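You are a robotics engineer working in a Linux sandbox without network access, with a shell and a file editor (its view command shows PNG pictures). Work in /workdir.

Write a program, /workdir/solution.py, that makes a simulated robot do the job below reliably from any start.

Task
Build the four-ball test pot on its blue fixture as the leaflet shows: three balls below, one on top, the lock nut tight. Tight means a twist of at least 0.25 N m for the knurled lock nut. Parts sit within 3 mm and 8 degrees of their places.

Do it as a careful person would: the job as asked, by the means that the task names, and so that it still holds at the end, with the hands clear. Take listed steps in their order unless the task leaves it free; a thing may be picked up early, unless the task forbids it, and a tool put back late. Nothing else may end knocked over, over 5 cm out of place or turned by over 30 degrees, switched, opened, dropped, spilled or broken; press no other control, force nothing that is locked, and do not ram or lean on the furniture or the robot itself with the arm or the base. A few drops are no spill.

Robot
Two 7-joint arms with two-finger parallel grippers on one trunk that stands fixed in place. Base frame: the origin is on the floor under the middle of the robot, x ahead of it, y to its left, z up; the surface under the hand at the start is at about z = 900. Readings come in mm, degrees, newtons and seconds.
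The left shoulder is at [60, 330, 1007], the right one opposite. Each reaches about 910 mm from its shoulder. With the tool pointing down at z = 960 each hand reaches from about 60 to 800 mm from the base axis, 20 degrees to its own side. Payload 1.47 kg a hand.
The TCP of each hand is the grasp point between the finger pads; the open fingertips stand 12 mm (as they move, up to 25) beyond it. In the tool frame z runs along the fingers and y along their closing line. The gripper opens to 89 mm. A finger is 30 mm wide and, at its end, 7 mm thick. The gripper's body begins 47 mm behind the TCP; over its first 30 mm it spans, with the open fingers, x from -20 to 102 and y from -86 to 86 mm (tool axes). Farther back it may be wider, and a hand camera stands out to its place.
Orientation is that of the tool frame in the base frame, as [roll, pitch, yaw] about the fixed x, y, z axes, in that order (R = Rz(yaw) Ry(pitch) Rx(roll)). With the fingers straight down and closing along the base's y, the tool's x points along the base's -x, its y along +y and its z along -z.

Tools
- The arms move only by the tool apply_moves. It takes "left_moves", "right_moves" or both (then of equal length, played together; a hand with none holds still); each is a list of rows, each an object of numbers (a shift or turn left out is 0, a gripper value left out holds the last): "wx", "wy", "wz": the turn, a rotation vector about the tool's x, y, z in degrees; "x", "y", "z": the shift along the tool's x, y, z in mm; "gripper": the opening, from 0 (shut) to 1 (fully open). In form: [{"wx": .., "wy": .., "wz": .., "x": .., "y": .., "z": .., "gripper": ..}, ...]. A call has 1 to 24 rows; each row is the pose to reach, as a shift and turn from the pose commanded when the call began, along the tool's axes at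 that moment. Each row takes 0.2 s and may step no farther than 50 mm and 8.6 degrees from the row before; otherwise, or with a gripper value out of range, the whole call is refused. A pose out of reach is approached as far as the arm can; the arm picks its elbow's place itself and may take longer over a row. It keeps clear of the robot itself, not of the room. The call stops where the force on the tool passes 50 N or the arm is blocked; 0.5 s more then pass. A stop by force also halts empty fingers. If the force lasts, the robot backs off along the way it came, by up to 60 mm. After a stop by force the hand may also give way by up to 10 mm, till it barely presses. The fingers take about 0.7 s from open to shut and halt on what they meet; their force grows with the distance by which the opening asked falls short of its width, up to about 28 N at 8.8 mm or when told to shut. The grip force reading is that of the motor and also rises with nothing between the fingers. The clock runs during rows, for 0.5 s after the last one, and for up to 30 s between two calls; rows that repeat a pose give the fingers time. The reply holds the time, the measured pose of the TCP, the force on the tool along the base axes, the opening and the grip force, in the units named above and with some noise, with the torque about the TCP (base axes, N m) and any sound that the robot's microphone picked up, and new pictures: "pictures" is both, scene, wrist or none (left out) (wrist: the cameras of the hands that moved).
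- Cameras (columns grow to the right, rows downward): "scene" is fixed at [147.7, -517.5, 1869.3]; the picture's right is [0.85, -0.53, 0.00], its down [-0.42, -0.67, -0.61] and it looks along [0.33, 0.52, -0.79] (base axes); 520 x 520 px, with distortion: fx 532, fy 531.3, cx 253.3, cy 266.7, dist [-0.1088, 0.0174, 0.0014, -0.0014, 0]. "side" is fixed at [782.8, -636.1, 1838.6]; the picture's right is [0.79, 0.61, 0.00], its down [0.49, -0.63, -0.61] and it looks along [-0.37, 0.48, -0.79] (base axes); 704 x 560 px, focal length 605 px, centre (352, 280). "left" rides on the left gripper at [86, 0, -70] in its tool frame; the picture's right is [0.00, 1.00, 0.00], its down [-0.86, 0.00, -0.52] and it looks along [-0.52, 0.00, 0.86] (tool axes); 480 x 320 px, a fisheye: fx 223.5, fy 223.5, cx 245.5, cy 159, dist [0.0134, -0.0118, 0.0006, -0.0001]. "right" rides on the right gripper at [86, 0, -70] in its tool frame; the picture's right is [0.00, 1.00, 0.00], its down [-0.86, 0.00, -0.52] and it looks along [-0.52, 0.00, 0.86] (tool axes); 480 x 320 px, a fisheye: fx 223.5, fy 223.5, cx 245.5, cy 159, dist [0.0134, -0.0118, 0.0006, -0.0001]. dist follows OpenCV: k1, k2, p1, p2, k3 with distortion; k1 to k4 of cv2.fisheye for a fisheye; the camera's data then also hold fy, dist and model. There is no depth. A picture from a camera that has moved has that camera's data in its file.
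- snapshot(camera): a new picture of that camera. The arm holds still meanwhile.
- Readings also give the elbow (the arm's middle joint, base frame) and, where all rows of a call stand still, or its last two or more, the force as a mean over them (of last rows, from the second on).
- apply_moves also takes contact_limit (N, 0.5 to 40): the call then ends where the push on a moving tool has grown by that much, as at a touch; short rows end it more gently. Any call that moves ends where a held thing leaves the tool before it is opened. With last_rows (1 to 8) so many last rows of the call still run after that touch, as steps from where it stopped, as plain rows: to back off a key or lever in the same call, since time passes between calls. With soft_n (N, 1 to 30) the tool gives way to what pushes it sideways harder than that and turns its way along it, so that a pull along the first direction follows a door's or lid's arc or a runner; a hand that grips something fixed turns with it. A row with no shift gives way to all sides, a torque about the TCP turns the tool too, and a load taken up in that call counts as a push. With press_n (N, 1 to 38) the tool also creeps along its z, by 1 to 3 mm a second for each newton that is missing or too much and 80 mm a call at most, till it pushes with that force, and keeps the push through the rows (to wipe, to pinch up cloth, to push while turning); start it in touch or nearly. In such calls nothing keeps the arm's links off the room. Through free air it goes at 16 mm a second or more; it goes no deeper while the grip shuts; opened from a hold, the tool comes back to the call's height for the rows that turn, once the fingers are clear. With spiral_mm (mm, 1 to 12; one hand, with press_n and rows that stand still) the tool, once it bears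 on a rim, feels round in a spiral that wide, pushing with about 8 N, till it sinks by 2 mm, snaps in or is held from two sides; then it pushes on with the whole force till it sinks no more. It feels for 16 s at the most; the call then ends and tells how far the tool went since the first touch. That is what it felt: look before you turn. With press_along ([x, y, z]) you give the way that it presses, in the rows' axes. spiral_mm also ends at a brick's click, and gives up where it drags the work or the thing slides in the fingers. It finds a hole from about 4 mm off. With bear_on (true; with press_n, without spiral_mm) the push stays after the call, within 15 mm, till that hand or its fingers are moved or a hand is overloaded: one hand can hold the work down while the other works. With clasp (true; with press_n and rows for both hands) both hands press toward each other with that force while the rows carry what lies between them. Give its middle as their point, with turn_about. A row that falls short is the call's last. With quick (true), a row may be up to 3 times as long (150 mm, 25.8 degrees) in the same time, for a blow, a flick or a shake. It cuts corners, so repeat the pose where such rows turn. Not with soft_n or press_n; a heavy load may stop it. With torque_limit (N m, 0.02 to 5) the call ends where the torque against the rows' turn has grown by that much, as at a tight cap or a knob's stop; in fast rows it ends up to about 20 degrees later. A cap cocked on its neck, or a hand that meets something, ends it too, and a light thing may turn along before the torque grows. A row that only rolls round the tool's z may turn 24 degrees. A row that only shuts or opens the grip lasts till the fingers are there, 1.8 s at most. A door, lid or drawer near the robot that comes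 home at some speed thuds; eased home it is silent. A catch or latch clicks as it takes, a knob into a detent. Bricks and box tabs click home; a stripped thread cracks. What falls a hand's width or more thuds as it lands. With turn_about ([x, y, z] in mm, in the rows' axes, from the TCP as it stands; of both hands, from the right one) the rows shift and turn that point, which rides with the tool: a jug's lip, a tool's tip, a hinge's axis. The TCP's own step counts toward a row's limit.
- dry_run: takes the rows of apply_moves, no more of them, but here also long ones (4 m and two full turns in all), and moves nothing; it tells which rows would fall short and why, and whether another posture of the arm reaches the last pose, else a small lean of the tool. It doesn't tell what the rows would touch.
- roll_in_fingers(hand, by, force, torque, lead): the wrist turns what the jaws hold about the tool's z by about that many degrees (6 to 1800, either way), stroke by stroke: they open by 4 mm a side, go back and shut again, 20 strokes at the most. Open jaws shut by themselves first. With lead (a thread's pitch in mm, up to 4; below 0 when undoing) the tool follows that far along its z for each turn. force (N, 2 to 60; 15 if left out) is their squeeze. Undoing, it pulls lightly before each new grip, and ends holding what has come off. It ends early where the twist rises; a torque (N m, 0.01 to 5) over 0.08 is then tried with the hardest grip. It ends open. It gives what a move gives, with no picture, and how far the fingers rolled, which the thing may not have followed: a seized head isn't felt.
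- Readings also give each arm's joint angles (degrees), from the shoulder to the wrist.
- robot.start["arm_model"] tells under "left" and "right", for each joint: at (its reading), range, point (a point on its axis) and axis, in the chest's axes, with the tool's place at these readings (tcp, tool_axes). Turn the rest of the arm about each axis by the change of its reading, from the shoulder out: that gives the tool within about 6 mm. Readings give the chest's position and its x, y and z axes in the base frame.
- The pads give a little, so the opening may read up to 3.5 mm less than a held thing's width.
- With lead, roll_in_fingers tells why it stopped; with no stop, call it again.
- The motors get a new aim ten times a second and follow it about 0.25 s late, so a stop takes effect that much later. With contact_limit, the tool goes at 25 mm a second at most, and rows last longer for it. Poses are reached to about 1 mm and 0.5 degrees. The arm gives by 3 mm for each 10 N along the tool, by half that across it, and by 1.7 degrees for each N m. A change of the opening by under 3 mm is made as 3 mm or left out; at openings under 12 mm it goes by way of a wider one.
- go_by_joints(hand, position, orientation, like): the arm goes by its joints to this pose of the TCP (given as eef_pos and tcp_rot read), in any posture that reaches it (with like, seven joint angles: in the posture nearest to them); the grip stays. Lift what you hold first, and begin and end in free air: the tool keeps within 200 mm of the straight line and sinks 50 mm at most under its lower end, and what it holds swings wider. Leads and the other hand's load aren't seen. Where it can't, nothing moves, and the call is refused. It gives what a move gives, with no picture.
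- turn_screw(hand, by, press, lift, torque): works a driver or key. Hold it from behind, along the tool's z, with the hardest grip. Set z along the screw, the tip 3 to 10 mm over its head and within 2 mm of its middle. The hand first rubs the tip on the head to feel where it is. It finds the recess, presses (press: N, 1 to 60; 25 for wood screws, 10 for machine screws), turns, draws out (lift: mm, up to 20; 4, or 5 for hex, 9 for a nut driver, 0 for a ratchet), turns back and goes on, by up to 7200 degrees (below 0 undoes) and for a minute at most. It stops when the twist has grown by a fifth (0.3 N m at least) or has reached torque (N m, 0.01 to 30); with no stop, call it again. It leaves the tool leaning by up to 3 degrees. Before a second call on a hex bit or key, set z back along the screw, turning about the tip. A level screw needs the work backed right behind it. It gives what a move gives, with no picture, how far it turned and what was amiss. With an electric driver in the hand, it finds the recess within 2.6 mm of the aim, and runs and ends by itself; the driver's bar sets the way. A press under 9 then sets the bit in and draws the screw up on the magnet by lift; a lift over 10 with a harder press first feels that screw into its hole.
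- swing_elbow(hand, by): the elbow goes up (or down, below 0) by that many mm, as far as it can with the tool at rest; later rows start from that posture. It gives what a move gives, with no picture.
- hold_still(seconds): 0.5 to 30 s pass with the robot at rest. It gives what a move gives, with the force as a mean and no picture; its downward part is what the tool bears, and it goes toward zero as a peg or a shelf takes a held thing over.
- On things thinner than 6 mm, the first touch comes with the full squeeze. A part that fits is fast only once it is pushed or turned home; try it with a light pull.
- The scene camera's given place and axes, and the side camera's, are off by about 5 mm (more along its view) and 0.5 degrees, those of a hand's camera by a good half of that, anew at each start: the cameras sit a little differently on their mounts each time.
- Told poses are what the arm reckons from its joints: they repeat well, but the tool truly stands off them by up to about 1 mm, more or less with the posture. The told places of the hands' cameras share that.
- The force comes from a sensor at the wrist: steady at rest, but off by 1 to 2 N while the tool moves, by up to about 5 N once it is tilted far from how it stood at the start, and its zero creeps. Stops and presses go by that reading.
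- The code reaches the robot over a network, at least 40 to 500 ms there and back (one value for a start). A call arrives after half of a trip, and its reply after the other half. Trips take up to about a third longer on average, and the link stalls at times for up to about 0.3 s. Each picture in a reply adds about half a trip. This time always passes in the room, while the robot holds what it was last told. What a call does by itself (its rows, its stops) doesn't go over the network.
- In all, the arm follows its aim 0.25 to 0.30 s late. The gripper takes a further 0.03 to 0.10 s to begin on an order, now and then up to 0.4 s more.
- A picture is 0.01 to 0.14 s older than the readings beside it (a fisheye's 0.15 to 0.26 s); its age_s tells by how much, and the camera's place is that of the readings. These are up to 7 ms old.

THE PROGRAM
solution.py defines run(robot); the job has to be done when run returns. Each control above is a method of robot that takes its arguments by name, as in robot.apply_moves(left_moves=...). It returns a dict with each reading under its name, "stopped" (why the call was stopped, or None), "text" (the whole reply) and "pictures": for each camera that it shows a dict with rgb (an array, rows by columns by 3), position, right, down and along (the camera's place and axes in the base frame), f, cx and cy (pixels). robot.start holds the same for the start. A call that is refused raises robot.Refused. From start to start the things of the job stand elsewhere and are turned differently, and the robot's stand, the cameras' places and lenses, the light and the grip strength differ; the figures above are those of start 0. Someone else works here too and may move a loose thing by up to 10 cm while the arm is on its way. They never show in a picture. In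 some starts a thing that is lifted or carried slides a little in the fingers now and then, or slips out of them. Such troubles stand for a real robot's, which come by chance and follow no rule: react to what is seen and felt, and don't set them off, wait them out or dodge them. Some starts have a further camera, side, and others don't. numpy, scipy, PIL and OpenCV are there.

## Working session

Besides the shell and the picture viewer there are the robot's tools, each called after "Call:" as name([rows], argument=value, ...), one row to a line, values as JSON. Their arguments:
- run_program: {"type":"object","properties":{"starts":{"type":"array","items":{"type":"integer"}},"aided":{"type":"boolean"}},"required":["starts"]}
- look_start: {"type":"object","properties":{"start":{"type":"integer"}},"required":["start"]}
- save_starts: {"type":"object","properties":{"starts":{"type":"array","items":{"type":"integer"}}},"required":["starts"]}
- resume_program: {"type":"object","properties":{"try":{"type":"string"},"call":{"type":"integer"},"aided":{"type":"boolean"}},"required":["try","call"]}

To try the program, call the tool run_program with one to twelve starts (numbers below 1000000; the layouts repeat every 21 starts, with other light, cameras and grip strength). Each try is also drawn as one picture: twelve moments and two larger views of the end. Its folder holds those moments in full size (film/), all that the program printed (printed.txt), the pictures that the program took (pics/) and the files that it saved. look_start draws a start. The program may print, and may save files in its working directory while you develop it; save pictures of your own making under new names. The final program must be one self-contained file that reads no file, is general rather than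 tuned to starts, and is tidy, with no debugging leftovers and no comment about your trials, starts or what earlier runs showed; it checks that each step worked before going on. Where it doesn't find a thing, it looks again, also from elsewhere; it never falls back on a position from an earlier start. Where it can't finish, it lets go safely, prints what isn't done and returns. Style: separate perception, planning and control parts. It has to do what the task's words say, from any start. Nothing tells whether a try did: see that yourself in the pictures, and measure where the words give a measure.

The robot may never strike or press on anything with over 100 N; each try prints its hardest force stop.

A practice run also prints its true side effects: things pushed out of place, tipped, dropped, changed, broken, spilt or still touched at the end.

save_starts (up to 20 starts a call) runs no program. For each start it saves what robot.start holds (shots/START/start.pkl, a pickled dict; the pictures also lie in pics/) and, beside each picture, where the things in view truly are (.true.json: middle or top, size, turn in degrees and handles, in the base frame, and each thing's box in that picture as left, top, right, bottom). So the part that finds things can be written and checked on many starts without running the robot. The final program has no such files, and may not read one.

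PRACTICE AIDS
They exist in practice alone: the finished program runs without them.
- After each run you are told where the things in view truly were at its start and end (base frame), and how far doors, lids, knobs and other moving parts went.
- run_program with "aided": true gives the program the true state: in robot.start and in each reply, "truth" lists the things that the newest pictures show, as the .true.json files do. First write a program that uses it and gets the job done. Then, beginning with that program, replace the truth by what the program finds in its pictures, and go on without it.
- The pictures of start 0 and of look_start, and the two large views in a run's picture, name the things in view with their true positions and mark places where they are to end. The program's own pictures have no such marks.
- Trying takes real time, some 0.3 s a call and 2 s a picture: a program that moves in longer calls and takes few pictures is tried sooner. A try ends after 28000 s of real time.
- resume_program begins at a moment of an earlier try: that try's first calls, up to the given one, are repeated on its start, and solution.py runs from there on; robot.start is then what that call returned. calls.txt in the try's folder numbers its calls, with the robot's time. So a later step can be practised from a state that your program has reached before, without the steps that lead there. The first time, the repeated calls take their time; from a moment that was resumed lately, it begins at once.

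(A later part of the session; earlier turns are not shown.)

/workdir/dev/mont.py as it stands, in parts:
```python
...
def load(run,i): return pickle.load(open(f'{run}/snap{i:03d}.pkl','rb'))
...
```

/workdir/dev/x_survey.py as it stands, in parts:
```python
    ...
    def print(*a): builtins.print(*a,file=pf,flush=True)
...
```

Call:
run_program(starts=[307,308,309,310,311,312,313])

```text
start 307: the program ran to its end; ended at 581 s after 276 calls; force stops 0; side effects: none; picture: runs/038_start307/film.png
truly, at the start (base frame, mm): bronze thrust disc middle [510.0, 86.0, 904.0], turned 13.0 degrees; steel ball pot middle [671.0, 151.0, 916.0], turned 58.0 degrees; black ball cup middle [489.0, -45.0, 906.0], turned 80.0 degrees; steel test ball middle [460.0, -329.0, 906.0], turned 146.0 degrees; steel test ball middle [652.0, -383.0, 906.0], turned -110.0 degrees; steel test ball middle [756.0, -278.0, 906.0], turned -21.0 degrees; steel test ball middle [710.0, -132.0, 906.0], turned -115.0 degrees; brass clamp ring middle [700.0, -307.0, 905.0], turned -86.0 degrees; black ball chuck middle [599.0, -434.0, 923.0], turned 4.0 degrees; green splash collar middle [826.0, -217.0, 906.0], turned 125.0 degrees; knurled lock nut middle [407.0, -101.0, 918.0], turned -9.0 degrees; ball board middle [540.0, -250.0, 908.0], turned -90.0 degrees
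truly, at the end (base frame, mm): bronze thrust disc middle [640.0, -30.0, 916.0], turned 9.0 degrees; steel ball pot middle [640.0, -63.0, 937.0], turned -89.0 degrees; black ball cup middle [640.0, -31.0, 953.0], turned 90.0 degrees; steel test ball middle [647.0, -31.0, 957.0], turned -65.0 degrees; steel test ball middle [635.0, -36.0, 957.0], turned -79.0 degrees; brass clamp ring middle [640.0, -30.0, 960.0], turned -68.0 degrees; black ball chuck middle [641.0, -30.0, 992.0], turned 42.0 degrees; green splash collar middle [640.0, -30.0, 976.0], turned 128.0 degrees; knurled lock nut middle [640.0, -30.0, 962.0], turned -18.0 degrees; pressure gauge middle [545.0, 530.0, 930.0], turned -90.0 degrees; peg board middle [545.0, 600.0, 911.0], turned -90.0 degrees; ball board middle [540.0, -250.0, 908.0], turned -90.0 degrees
Trouble: the splash collar has slipped from the fingers.
The test pot is built and its lock nut is tight.

start 308: the program ran to its end; ended at 488 s after 267 calls; force stops 0; side effects: none; picture: runs/038_start308/film.png
truly, at the start (base frame, mm): bronze thrust disc middle [560.0, 235.0, 904.0], turned -10.0 degrees; steel ball pot middle [641.0, 131.0, 916.0], turned 139.0 degrees; black ball cup middle [409.0, -1.0, 906.0], turned 124.0 degrees; steel test ball middle [809.0, -239.0, 906.0], turned -56.0 degrees; steel test ball middle [680.0, -174.0, 906.0], turned -129.0 degrees; steel test ball middle [634.0, -219.0, 906.0], turned -158.0 degrees; steel test ball middle [506.0, -383.0, 906.0], turned 32.0 degrees; brass clamp ring middle [477.0, -181.0, 905.0], turned 169.0 degrees; black ball chuck middle [661.0, -289.0, 923.0], turned 95.0 degrees; green splash collar middle [728.0, -90.0, 906.0],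 turned 142.0 degrees; knurled lock nut middle [499.0, -47.0, 918.0], turned -169.0 degrees; ball board middle [540.0, -250.0, 908.0], turned -90.0 degrees
truly, at the end (base frame, mm): bronze thrust disc middle [640.0, -30.0, 916.0], turned -31.0 degrees; steel ball pot middle [640.0, -63.0, 937.0], turned -89.0 degrees; black ball cup middle [640.0, -30.0, 953.0], turned 78.0 degrees; steel test ball middle [647.0, -30.0, 957.0], turned -123.0 degrees; steel test ball middle [636.0, -36.0, 957.0], turned 178.0 degrees; brass clamp ring middle [640.0, -30.0, 960.0], turned 170.0 degrees; black ball chuck middle [640.0, -29.0, 992.0], turned 118.0 degrees; green splash collar middle [639.0, -30.0, 976.0], turned 149.0 degrees; knurled lock nut middle [640.0, -30.0, 962.0], turned -176.0 degrees; pressure gauge middle [545.0, 530.0, 930.0], turned -90.0 degrees; peg board middle [545.0, 600.0, 911.0], turned -90.0 degrees; ball board middle [540.0, -250.0, 908.0], turned -90.0 degrees
The test pot is built and its lock nut is tight.

start 309: the program ran to its end; ended at 507 s after 259 calls; force stops 0; side effects: none; picture: runs/038_start309/film.png
truly, at the start (base frame, mm): bronze thrust disc middle [488.0, 253.0, 904.0], turned 21.0 degrees; steel ball pot middle [681.0, 252.0, 916.0], turned 108.0 degrees; black ball cup middle [572.0, 183.0, 906.0], turned 155.0 degrees; steel test ball middle [404.0, 135.0, 906.0], turned -106.0 degrees; steel test ball middle [678.0, -243.0, 906.0], turned -19.0 degrees; steel test ball middle [686.0, -143.0, 906.0], turned -75.0 degrees; steel test ball middle [647.0, -211.0, 906.0], turned 55.0 degrees; brass clamp ring middle [319.0, -50.0, 905.0], turned 56.0 degrees; black ball chuck middle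 [649.0, -112.0, 923.0], turned -4.0 degrees; green splash collar middle [820.0, -158.0, 906.0], turned -30.0 degrees; knurled lock nut middle [694.0, 107.0, 918.0], turned 83.0 degrees
truly, at the end (base frame, mm): bronze thrust disc middle [590.0, 70.0, 916.0], turned 5.0 degrees; steel ball pot middle [590.0, 37.0, 937.0], turned -89.0 degrees; black ball cup middle [590.0, 70.0, 953.0], turned 143.0 degrees; steel test ball middle [587.0, 77.0, 957.0], turned -109.0 degrees; steel test ball middle [585.0, 64.0, 957.0], turned 4.0 degrees; steel test ball middle [590.0, 70.0, 967.0], turned -44.0 degrees; steel test ball middle [597.0, 69.0, 957.0], turned 75.0 degrees; brass clamp ring middle [590.0, 70.0, 960.0], turned 38.0 degrees; black ball chuck middle [590.0, 70.0, 992.0], turned 13.0 degrees; green splash collar middle [590.0, 69.0, 976.0], turned -8.0 degrees; knurled lock nut middle [590.0, 70.0, 962.0], turned 88.0 degrees; pressure gauge middle [495.0, 630.0, 930.0], turned -90.0 degrees; peg board middle [495.0, 700.0, 911.0], turned -90.0 degrees; ball board middle [490.0, -150.0, 908.0], turned -90.0 degrees
The test pot is built and its lock nut is tight.

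start 310: the program ran to its end; ended at 536 s after 256 calls; force stops 0; side effects: none; picture: runs/038_start310/film.png
truly, at the start (base frame, mm): bronze thrust disc middle [681.0, -205.0, 904.0], turned 45.0 degrees; steel ball pot middle [466.0, -26.0, 916.0], turned 52.0 degrees; black ball cup middle [426.0, 219.0, 906.0], turned 131.0 degrees; steel test ball middle [440.0, -156.0, 906.0], turned 127.0 degrees; steel test ball middle [427.0, -397.0, 906.0], turned 84.0 degrees; steel test ball middle [581.0, -191.0, 906.0], turned -84.0 degrees; steel test ball middle [457.0, -408.0, 906.0], turned -164.0 degrees; brass clamp ring middle [561.0, -316.0, 905.0], turned -9.0 degrees; black ball chuck middle [382.0, -261.0, 923.0], turned -148.0 degrees; green splash collar middle [649.0, -372.0, 906.0], turned 13.0 degrees; knurled lock nut middle [754.0, -422.0, 918.0], turned 99.0 degrees; ball board middle [490.0, -300.0, 908.0], turned -90.0 degrees
truly, at the end (base frame, mm): bronze thrust disc middle [590.0, -80.0, 916.0], turned 59.0 degrees; steel ball pot middle [590.0, -113.0, 937.0], turned -89.0 degrees; black ball cup middle [590.0, -80.0, 953.0], turned 149.0 degrees; steel test ball middle [585.0, -86.0, 957.0], turned 162.0 degrees; steel test ball middle [589.0, -80.0, 967.0], turned 22.0 degrees; steel test ball middle [586.0, -73.0, 957.0], turned -85.0 degrees; brass clamp ring middle [589.0, -80.0, 960.0], turned 8.0 degrees; black ball chuck middle [591.0, -80.0, 992.0], turned -135.0 degrees; green splash collar middle [590.0, -80.0, 976.0], turned 43.0 degrees; knurled lock nut middle [590.0, -80.0, 962.0], turned 129.0 degrees; pressure gauge middle [495.0, 480.0, 930.0], turned -90.0 degrees; peg board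 middle [495.0, 550.0, 911.0], turned -90.0 degrees; ball board middle [490.0, -300.0, 908.0], turned -90.0 degrees; steel vessel head middle [610.0, 540.0, 925.0], turned -96.0 degrees
The test pot is built and its lock nut is tight.

start 311: the program ran to its end; ended at 613 s after 280 calls; force stops 0; side effects: none; picture: runs/038_start311/film.png
truly, at the start (base frame, mm): bronze thrust disc middle [583.0, -229.0, 904.0], turned 27.0 degrees; steel ball pot middle [686.0, -32.0, 916.0], turned 118.0 degrees; black ball cup middle [475.0, -39.0, 906.0], turned -168.0 degrees; steel test ball middle [422.0, -94.0, 906.0], turned 176.0 degrees; steel test ball middle [398.0, -64.0, 906.0], turned -47.0 degrees; steel test ball middle [707.0, -154.0, 906.0], turned 2.0 degrees; steel test ball middle [450.0, -227.0, 906.0], turned -16.0 degrees; brass clamp ring middle [411.0, -381.0, 905.0], turned -131.0 degrees; black ball chuck middle [663.0, -163.0, 923.0], turned 137.0 degrees; green splash collar middle [619.0, -327.0, 906.0], turned -91.0 degrees; knurled lock nut middle [756.0, -401.0, 918.0], turned -84.0 degrees; ball board middle [385.0, -195.0, 908.0], turned -52.0 degrees
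truly, at the end (base frame, mm): bronze thrust disc middle [590.0, -30.0, 916.0], turned 45.0 degrees; steel ball pot middle [590.0, -62.0, 937.0], turned -90.0 degrees; black ball cup middle [591.0, -30.0, 953.0], turned -145.0 degrees; steel test ball middle [588.0, -23.0, 957.0], turned -162.0 degrees; steel test ball middle [598.0, -30.0, 957.0], turned 177.0 degrees; steel test ball middle [587.0, -36.0, 957.0], turned 40.0 degrees; steel test ball middle [591.0, -30.0, 968.0], turned -25.0 degrees; brass clamp ring middle [591.0, -30.0, 960.0], turned -100.0 degrees; black ball chuck middle [589.0, -30.0, 992.0], turned 151.0 degrees; green splash collar middle [590.0, -29.0, 976.0], turned -62.0 degrees; knurled lock nut middle [590.0, -30.0, 962.0], turned -51.0 degrees; pressure gauge middle [495.0, 530.0, 930.0], turned -90.0 degrees; peg board middle [495.0, 600.0, 911.0], turned -90.0 degrees; ball board middle [385.0, -195.0, 908.0], turned -52.0 degrees; steel vessel head middle [610.0, 590.0, 925.0], turned -96.0 degrees
Trouble: the ball pot is not where it was.
The test pot is built and its lock nut is tight.

start 312: the program ran to its end; ended at 614 s after 286 calls; force stops 0; side effects: none; picture: runs/038_start312/film.png
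truly, at the start (base frame, mm): bronze thrust disc middle [706.0, 68.0, 904.0], turned 167.0 degrees; steel ball pot middle [646.0, 203.0, 916.0], turned 51.0 degrees; black ball cup middle [514.0, -9.0, 906.0], turned -175.0 degrees; steel test ball middle [652.0, 59.0, 906.0], turned -74.0 degrees; steel test ball middle [826.0, -191.0, 906.0], turned -113.0 degrees; steel test ball middle [638.0, -202.0, 906.0], turned 43.0 degrees; brass clamp ring middle [450.0, -201.0, 905.0], turned -17.0 degrees; black ball chuck middle [591.0, -404.0, 923.0], turned -17.0 degrees; green splash collar middle [519.0, -89.0, 906.0], turned 159.0 degrees; knurled lock nut middle [402.0, -93.0, 918.0], turned -97.0 degrees; ball board middle [540.0, -250.0, 908.0], turned -90.0 degrees
truly, at the end (base frame, mm): bronze thrust disc middle [640.0, -30.0, 916.0], turned 157.0 degrees; steel ball pot middle [641.0, -62.0, 937.0], turned -90.0 degrees; black ball cup middle [641.0, -30.0, 953.0], turned 151.0 degrees; steel test ball middle [648.0, -31.0, 957.0], turned -126.0 degrees; steel test ball middle [638.0, -23.0, 957.0], turned -42.0 degrees; steel test ball middle [636.0, -36.0, 957.0], turned 44.0 degrees; brass clamp ring middle [641.0, -30.0, 960.0], turned -15.0 degrees; black ball chuck middle [639.0, -30.0, 992.0], turned 18.0 degrees; green splash collar middle [640.0, -30.0, 976.0], turned -172.0 degrees; knurled lock nut middle [640.0, -30.0, 962.0], turned -106.0 degrees; pressure gauge middle [545.0, 530.0, 930.0], turned -90.0 degrees; peg board middle [545.0, 600.0, 911.0], turned -90.0 degrees; ball board middle [540.0, -250.0, 908.0], turned -90.0 degrees
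The test pot is built and its lock nut is tight.

start 313: the program ran to its end; ended at 592 s after 264 calls; force stops 0; side effects: none; picture: runs/038_start313/film.png
truly, at the start (base frame, mm): bronze thrust disc middle [541.0, 172.0, 904.0], turned 139.0 degrees; steel ball pot middle [732.0, 54.0, 916.0], turned -105.0 degrees; black ball cup middle [512.0, 281.0, 906.0], turned 136.0 degrees; steel test ball middle [599.0, 88.0, 906.0], turned 33.0 degrees; steel test ball middle [551.0, -156.0, 906.0], turned 169.0 degrees; steel test ball middle [585.0, -281.0, 906.0], turned 59.0 degrees; steel test ball middle [645.0, -302.0, 906.0], turned -56.0 degrees; brass clamp ring middle [471.0, -110.0, 905.0], turned 116.0 degrees; black ball chuck middle [629.0, 142.0, 923.0], turned 68.0 degrees; green splash collar middle [701.0, -208.0, 906.0], turned -86.0 degrees; knurled lock nut middle [414.0, -224.0, 918.0], turned -85.0 degrees; ball board middle [540.0, -250.0, 908.0], turned -90.0 degrees
truly, at the end (base frame, mm): bronze thrust disc middle [640.0, -30.0, 916.0], turned 125.0 degrees; steel ball pot middle [640.0, -62.0, 937.0], turned -90.0 degrees; black ball cup middle [640.0, -30.0, 953.0], turned 51.0 degrees; steel test ball middle [637.0, -36.0, 957.0], turned -55.0 degrees; steel test ball middle [641.0, -30.0, 967.0], turned 96.0 degrees; steel test ball middle [637.0, -24.0, 957.0], turned -89.0 degrees; brass clamp ring middle [641.0, -30.0, 960.0], turned 109.0 degrees; black ball chuck middle [639.0, -31.0, 992.0], turned 54.0 degrees; green splash collar middle [640.0, -30.0, 976.0], turned -69.0 degrees; knurled lock nut middle [640.0, -30.0, 962.0], turned -79.0 degrees; pressure gauge middle [545.0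, 530.0, 930.0], turned -90.0 degrees; peg board middle [545.0, 600.0, 911.0], turned -90.0 degrees; ball board middle [540.0, -250.0, 908.0], turned -90.0 degrees
The test pot is built and its lock nut is tight.
```

Call:
run_program(starts=[314,315,316,317,318,319,320])

```text
start 314: the program ran to its end; ended at 561 s after 270 calls; force stops 0; side effects: none; picture: runs/039_start314/film.png
truly, at the start (base frame, mm): bronze thrust disc middle [540.0, 34.0, 904.0], turned -4.0 degrees; steel ball pot middle [540.0, 270.0, 916.0], turned 175.0 degrees; black ball cup middle [614.0, 156.0, 906.0], turned -99.0 degrees; steel test ball middle [456.0, 72.0, 906.0], turned -173.0 degrees; brass clamp ring middle [698.0, -145.0, 905.0], turned -155.0 degrees; black ball chuck middle [696.0, 96.0, 923.0], turned -148.0 degrees; green splash collar middle [755.0, -267.0, 906.0], turned 124.0 degrees; knurled lock nut middle [522.0, -287.0, 918.0], turned -87.0 degrees; ball board middle [540.0, -150.0, 908.0], turned -90.0 degrees
truly, at the end (base frame, mm): bronze thrust disc middle [640.0, 70.0, 916.0], turned 4.0 degrees; steel ball pot middle [640.0, 38.0, 937.0], turned -89.0 degrees; black ball cup middle [640.0, 70.0, 953.0], turned -69.0 degrees; brass clamp ring middle [640.0, 70.0, 960.0], turned -142.0 degrees; black ball chuck middle [640.0, 70.0, 992.0], turned 178.0 degrees; green splash collar middle [640.0, 70.0, 976.0], turned 157.0 degrees; knurled lock nut middle [640.0, 70.0, 962.0], turned -63.0 degrees; pressure gauge middle [545.0, 630.0, 930.0], turned -90.0 degrees; copper gasket middle [545.0, 688.0, 917.0], turned -90.0 degrees; peg board middle [545.0, 700.0, 911.0], turned -90.0 degrees
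The test pot is built and its lock nut is tight.

start 315: the program ran to its end; ended at 558 s after 279 calls; force stops 0; side effects: none; picture: runs/039_start315/film.png
truly, at the start (base frame, mm): bronze thrust disc middle [427.0, 155.0, 904.0], turned -104.0 degrees; steel ball pot middle [562.0, 273.0, 916.0], turned 142.0 degrees; black ball cup middle [500.0, 158.0, 906.0], turned -74.0 degrees; steel test ball middle [545.0, -282.0, 906.0], turned 102.0 degrees; steel test ball middle [442.0, 166.0, 915.0], turned -57.0 degrees; steel test ball middle [456.0, -235.0, 906.0], turned 167.0 degrees; steel test ball middle [603.0, -230.0, 906.0], turned 18.0 degrees; brass clamp ring middle [662.0, -93.0, 905.0], turned 142.0 degrees; black ball chuck middle [548.0, -224.0, 923.0], turned 54.0 degrees; green splash collar middle [820.0, -131.0, 906.0], turned 126.0 degrees; knurled lock nut middle [444.0, 18.0, 918.0], turned 23.0 degrees; ball board middle [490.0, -150.0, 908.0], turned -90.0 degrees
truly, at the end (base frame, mm): bronze thrust disc middle [590.0, 70.0, 916.0], turned -105.0 degrees; steel ball pot middle [591.0, 37.0, 937.0], turned -90.0 degrees; black ball cup middle [590.0, 69.0, 953.0], turned -135.0 degrees; steel test ball middle [598.0, 68.0, 957.0], turned 67.0 degrees; steel test ball middle [588.0, 76.0, 957.0], turned -102.0 degrees; steel test ball middle [586.0, 64.0, 957.0], turned 100.0 degrees; steel test ball middle [591.0, 69.0, 967.0], turned 37.0 degrees; brass clamp ring middle [591.0, 69.0, 960.0], turned 168.0 degrees; black ball chuck middle [589.0, 70.0, 992.0], turned 78.0 degrees; green splash collar middle [590.0, 69.0, 976.0], turned 148.0 degrees; knurled lock nut middle [590.0, 70.0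, 962.0], turned 33.0 degrees; pressure gauge middle [495.0, 630.0, 930.0], turned -90.0 degrees; peg board middle [495.0, 700.0, 911.0], turned -90.0 degrees; ball board middle [490.0, -150.0, 908.0], turned -90.0 degrees
The test pot is built and its lock nut is tight.

start 316: the program ran to its end; ended at 554 s after 267 calls; force stops 0; side effects: none; picture: runs/039_start316/film.png
truly, at the start (base frame, mm): bronze thrust disc middle [654.0, 196.0, 904.0], turned 26.0 degrees; steel ball pot middle [537.0, 213.0, 916.0], turned -159.0 degrees; black ball cup middle [413.0, 313.0, 906.0], turned 10.0 degrees; steel test ball middle [399.0, -249.0, 906.0], turned -157.0 degrees; steel test ball middle [459.0, -92.0, 906.0], turned -23.0 degrees; steel test ball middle [448.0, 52.0, 906.0], turned -140.0 degrees; steel test ball middle [630.0, -102.0, 906.0], turned 94.0 degrees; brass clamp ring middle [750.0, 39.0, 905.0], turned 173.0 degrees; black ball chuck middle [670.0, -163.0, 923.0], turned -86.0 degrees; green splash collar middle [430.0, -19.0, 906.0], turned 160.0 degrees; knurled lock nut middle [662.0, 114.0, 918.0], turned 3.0 degrees; ball board middle [490.0, -200.0, 908.0], turned -90.0 degrees
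truly, at the end (base frame, mm): bronze thrust disc middle [590.0, 19.0, 916.0], turned 39.0 degrees; steel ball pot middle [591.0, -13.0, 937.0], turned -90.0 degrees; black ball cup middle [590.0, 20.0, 953.0], turned -34.0 degrees; steel test ball middle [588.0, 26.0, 957.0], turned -160.0 degrees; steel test ball middle [598.0, 19.0, 957.0], turned -29.0 degrees; steel test ball middle [587.0, 13.0, 957.0], turned -126.0 degrees; steel test ball middle [591.0, 19.0, 967.0], turned 24.0 degrees; brass clamp ring middle [591.0, 19.0, 960.0], turned 166.0 degrees; black ball chuck middle [589.0, 21.0, 992.0], turned -68.0 degrees; green splash collar middle [591.0, 20.0, 976.0], turned 157.0 degrees; knurled lock nut middle [590.0, 20.0, 962.0], turned -23.0 degrees; pressure gauge middle [495.0, 580.0, 930.0], turned -90.0 degrees; peg board middle [495.0, 650.0, 911.0], turned -90.0 degrees; ball board middle [490.0, -200.0, 908.0], turned -90.0 degrees; steel vessel head middle [610.0, 640.0, 925.0], turned -96.0 degrees
The test pot is built and its lock nut is tight.

start 317: the program ran to its end; ended at 495 s after 248 calls; force stops 0; side effects: none; picture: runs/039_start317/film.png
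truly, at the start (base frame, mm): bronze thrust disc middle [413.0, 27.0, 904.0], turned -79.0 degrees; steel ball pot middle [611.0, 223.0, 916.0], turned -174.0 degrees; black ball cup middle [690.0, 32.0, 906.0], turned 4.0 degrees; steel test ball middle [721.0, -427.0, 906.0], turned 125.0 degrees; steel test ball middle [668.0, -432.0, 906.0], turned -177.0 degrees; steel test ball middle [469.0, -28.0, 906.0], turned 39.0 degrees; steel test ball middle [681.0, -215.0, 906.0], turned 89.0 degrees; brass clamp ring middle [709.0, -51.0, 905.0], turned 90.0 degrees; black ball chuck middle [590.0, -269.0, 923.0], turned 139.0 degrees; green splash collar middle [386.0, -153.0, 906.0], turned -2.0 degrees; knurled lock nut middle [530.0, -448.0, 918.0], turned -131.0 degrees; ball board middle [490.0, -300.0, 908.0], turned -90.0 degrees
truly, at the end (base frame, mm): bronze thrust disc middle [590.0, -80.0, 916.0], turned -75.0 degrees; steel ball pot middle [591.0, -112.0, 937.0], turned -90.0 degrees; black ball cup middle [591.0, -80.0, 953.0], turned -5.0 degrees; steel test ball middle [591.0, -80.0, 967.0], turned 154.0 degrees; steel test ball middle [588.0, -86.0, 957.0], turned -146.0 degrees; steel test ball middle [587.0, -74.0, 957.0], turned 23.0 degrees; steel test ball middle [598.0, -79.0, 957.0], turned 100.0 degrees; brass clamp ring middle [591.0, -80.0, 960.0], turned 84.0 degrees; black ball chuck middle [590.0, -80.0, 992.0], turned 158.0 degrees; green splash collar middle [590.0, -80.0, 976.0], turned -5.0 degrees; knurled lock nut middle [591.0, -80.0, 962.0], turned -92.0 degrees; pressure gauge middle [495.0, 480.0, 930.0], turned -90.0 degrees; peg board middle [495.0, 550.0, 911.0], turned -90.0 degrees; ball board middle [490.0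, -300.0, 908.0], turned -90.0 degrees; steel vessel head middle [610.0, 540.0, 925.0], turned -96.0 degrees
The test pot is built and its lock nut is tight.

start 318: the program ran to its end; ended at 546 s after 274 calls; force stops 0; side effects: none; picture: runs/039_start318/film.png
truly, at the start (base frame, mm): bronze thrust disc middle [667.0, -5.0, 904.0], turned 97.0 degrees; steel ball pot middle [589.0, 203.0, 916.0], turned -105.0 degrees; black ball cup middle [528.0, 52.0, 906.0], turned 134.0 degrees; steel test ball middle [673.0, -342.0, 906.0], turned -156.0 degrees; steel test ball middle [762.0, -305.0, 906.0], turned 137.0 degrees; steel test ball middle [574.0, -121.0, 918.0], turned -53.0 degrees; steel test ball middle [579.0, -343.0, 906.0], turned 130.0 degrees; brass clamp ring middle [474.0, -128.0, 905.0], turned -98.0 degrees; black ball chuck middle [515.0, -456.0, 923.0], turned -133.0 degrees; green splash collar middle [699.0, -87.0, 906.0], turned 15.0 degrees; knurled lock nut middle [394.0, -216.0, 918.0], turned 157.0 degrees; pressure gauge middle [495.0, 480.0, 930.0], turned -90.0 degrees; copper gasket middle [495.0, 538.0, 917.0], turned -90.0 degrees; peg board middle [495.0, 550.0, 911.0], turned -90.0 degrees; steel vessel head middle [610.0, 540.0, 925.0], turned -96.0 degrees; ball board middle [490.0, -300.0, 908.0], turned -90.0 degrees
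truly, at the end (base frame, mm): bronze thrust disc middle [590.0, -80.0, 916.0], turned 94.0 degrees; steel ball pot middle [590.0, -112.0, 937.0], turned -89.0 degrees; black ball cup middle [590.0, -80.0, 953.0], turned 77.0 degrees; steel test ball middle [586.0, -74.0, 957.0], turned -92.0 degrees; steel test ball middle [586.0, -86.0, 957.0], turned 86.0 degrees; brass clamp ring middle [590.0, -80.0, 960.0], turned -104.0 degrees; black ball chuck middle [590.0, -80.0, 992.0], turned -93.0 degrees; green splash collar middle [590.0, -80.0, 976.0], turned 19.0 degrees; knurled lock nut middle [590.0, -80.0, 962.0], turned 162.0 degrees; pressure gauge middle [495.0, 480.0, 930.0], turned -90.0 degrees; peg board middle [495.0, 550.0, 911.0], turned -90.0 degrees; ball board middle [490.0, -300.0, 908.0], turned -90.0 degrees; steel vessel head middle [610.0, 540.0, 925.0], turned -96.0 degrees
The test pot is built and its lock nut is tight.

start 319: the program ran to its end; ended at 606 s after 312 calls; force stops 0; side effects: none; picture: runs/039_start319/film.png
truly, at the start (base frame, mm): bronze thrust disc middle [496.0, -51.0, 904.0], turned -6.0 degrees; steel ball pot middle [725.0, 135.0, 916.0], turned 34.0 degrees; black ball cup middle [581.0, 21.0, 906.0], turned 27.0 degrees; steel test ball middle [620.0, -398.0, 906.0], turned -19.0 degrees; steel test ball middle [554.0, -422.0, 906.0], turned 46.0 degrees; brass clamp ring middle [798.0, -178.0, 905.0], turned 179.0 degrees; black ball chuck middle [426.0, -246.0, 923.0], turned 78.0 degrees; green splash collar middle [687.0, -353.0, 906.0], turned -41.0 degrees; knurled lock nut middle [496.0, -177.0, 918.0], turned 50.0 degrees; ball board middle [590.0, -300.0, 908.0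], turned -90.0 degrees
truly, at the end (base frame, mm): bronze thrust disc middle [690.0, -79.0, 916.0], turned -16.0 degrees; steel ball pot middle [691.0, -113.0, 937.0], turned -90.0 degrees; black ball cup middle [690.0, -80.0, 953.0], turned -12.0 degrees; steel test ball middle [686.0, -86.0, 957.0], turned -65.0 degrees; steel test ball middle [687.0, -73.0, 957.0], turned 43.0 degrees; steel test ball middle [697.0, -81.0, 957.0], turned 127.0 degrees; brass clamp ring middle [690.0, -80.0, 960.0], turned 180.0 degrees; black ball chuck middle [692.0, -79.0, 992.0], turned 87.0 degrees; green splash collar middle [690.0, -80.0, 976.0], turned -17.0 degrees; knurled lock nut middle [690.0, -80.0, 962.0], turned 48.0 degrees; pressure gauge middle [595.0, 480.0, 930.0], turned -90.0 degrees; peg board middle [595.0, 550.0, 911.0], turned -90.0 degrees; ball board middle [590.0, -300.0, 908.0], turned -90.0 degrees
Trouble: the ball pot is not where it was.
The test pot is built and its lock nut is tight.

start 320: the program ran to its end; ended at 613 s after 277 calls; force stops 0; side effects: none; picture: runs/039_start320/film.png
truly, at the start (base frame, mm): bronze thrust disc middle [529.0, 210.0, 904.0], turned 27.0 degrees; steel ball pot middle [710.0, 63.0, 916.0], turned -10.0 degrees; black ball cup middle [543.0, 124.0, 906.0], turned 143.0 degrees; steel test ball middle [650.0, -51.0, 918.0], turned -126.0 degrees; steel test ball middle [454.0, -260.0, 906.0], turned 26.0 degrees; steel test ball middle [725.0, -367.0, 906.0], turned -114.0 degrees; steel test ball middle [530.0, -43.0, 906.0], turned 98.0 degrees; brass clamp ring middle [644.0, -313.0, 905.0], turned -114.0 degrees; black ball chuck middle [696.0, -181.0, 923.0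], turned -39.0 degrees; green splash collar middle [866.0, -266.0, 906.0], turned 146.0 degrees; knurled lock nut middle [476.0, -104.0, 918.0], turned -96.0 degrees; ball board middle [540.0, -250.0, 908.0], turned -90.0 degrees
truly, at the end (base frame, mm): bronze thrust disc middle [640.0, -30.0, 916.0], turned 7.0 degrees; steel ball pot middle [640.0, -62.0, 937.0], turned -89.0 degrees; black ball cup middle [640.0, -30.0, 953.0], turned 129.0 degrees; steel test ball middle [646.0, -31.0, 957.0], turned -70.0 degrees; steel test ball middle [636.0, -24.0, 957.0], turned 35.0 degrees; steel test ball middle [639.0, -30.0, 967.0], turned -87.0 degrees; steel test ball middle [636.0, -37.0, 957.0], turned 91.0 degrees; brass clamp ring middle [639.0, -30.0, 960.0], turned -94.0 degrees; black ball chuck middle [641.0, -29.0, 992.0], turned -25.0 degrees; green splash collar middle [640.0, -30.0, 976.0], turned 174.0 degrees; knurled lock nut middle [640.0, -30.0, 962.0], turned -101.0 degrees; ball board middle [540.0, -250.0, 908.0], turned -90.0 degrees
The test pot is built and its lock nut is tight.
```

```bash
cd /workdir; grep -h "roll" runs/034_start132/log.txt | cut -c1-420 | tail -4; grep -n "roll_in" runs/039_start314/calls.txt; python3 - <<'E'
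import glob,json,re,numpy as np
from PIL import Image,ImageDraw
r='runs/039_start314'; L=[]
for f in sorted(glob.glob(r+'/pics/*_left.json')+glob.glob(r+'/pics/*_right.json')):
    d=json.load(open(f)); p=np.array(d['position']); n=int(f.split('/')[-1][:3])
    if n>100 and np.hypot(p[0]-640,p[1]-70)<95 and p[2]>1040:
        loc=np.array([d['right'],d['down'],d['along']])@(np.array([640,70,965])-p); a=np.arctan2(np.hypot(*loc[:2]),loc[2]); uv=np.array([d['cx'],d['cy']])+d['f']*a*loc[:2]/np.hypot(*loc[:2])
        im=Image.open(f[:-5]+'.png').crop((int(uv[0]-60),int(uv[1]-60),int(uv[0]+60),int(uv[1]+60))).resize((240,240),Image.LANCZOS); ImageDraw.Draw(im).text((3,3),str(n),fill=(255,0,0)); L.append(im)
W=Image.new('RGB',(240*6,240*((len(L)+5)//6)))
for i,im in enumerate(L): W.paste(im,(240*(i%6),240*(i//6)))
W.save('v/a.png'); print(len(L))
E
```

```text
166 298.8 roll_ r  {'by': -35.21323651179786, 'force': 10} > [589.4, 70.3, 978.0] [-179.9, 0.0, 72.3] g53.5 gf0.0 F[-0.1, -0.2, -0.4] M[0.02, -0.03, 0.0]  {'fingers rolled': -35.0, 'strokes': 1} q[27, 45, 20, 52, -14, 85, -30]
237 470.2 roll_ l  {'by': 720.0, 'force': 30, 'torque': 0.45, 'lead': 1.5} > [590.7, 69.1, 975.4] [179.9, 0.3, -26.2] g72.0 gf0.1 F[-0.1, 0.2, -0.4] M[-0.02, -0.02, -0.03]  {'fingers rolled': 720.0, 'strokes': 6} q[20, 24, 7, 84, -3, 72, 2]
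238 521.4 roll_ l  {'by': 720.0, 'force': 30, 'torque': 0.45, 'lead': 1.5} > [589.8, 69.4, 973.9] [179.9, 0.7, -26.5] g71.6 gf0.0 F[0.2, 0.3, -0.3] M[-0.05, 0.02, -0.02]  {'fingers rolled': 720.0, 'strokes': 6} q[19, 24, 9, 84, -4, 73, 2]
239 533.5 roll_ l  {'by': 720.0, 'force': 30, 'torque': 0.45, 'lead': 1.5} > [590.2, 69.0, 973.9] [179.8, 0.9, -36.9] g71.6 gf0.0 F[0.1, 0.3, -0.5] M[-0.06, 0.0, -0.02] the twist at the wrist rose to the torque asked for {'fingers rolled': 2.0, 'strokes': 2} q[18, 25, 10, 83, -4, 73, -8]
149:149 244.2 s roll_in_fingers
222:222 414.5 s roll_in_fingers
223:223 474.3 s roll_in_fingers
224:224 486.3 s roll_in_fingers
18
```

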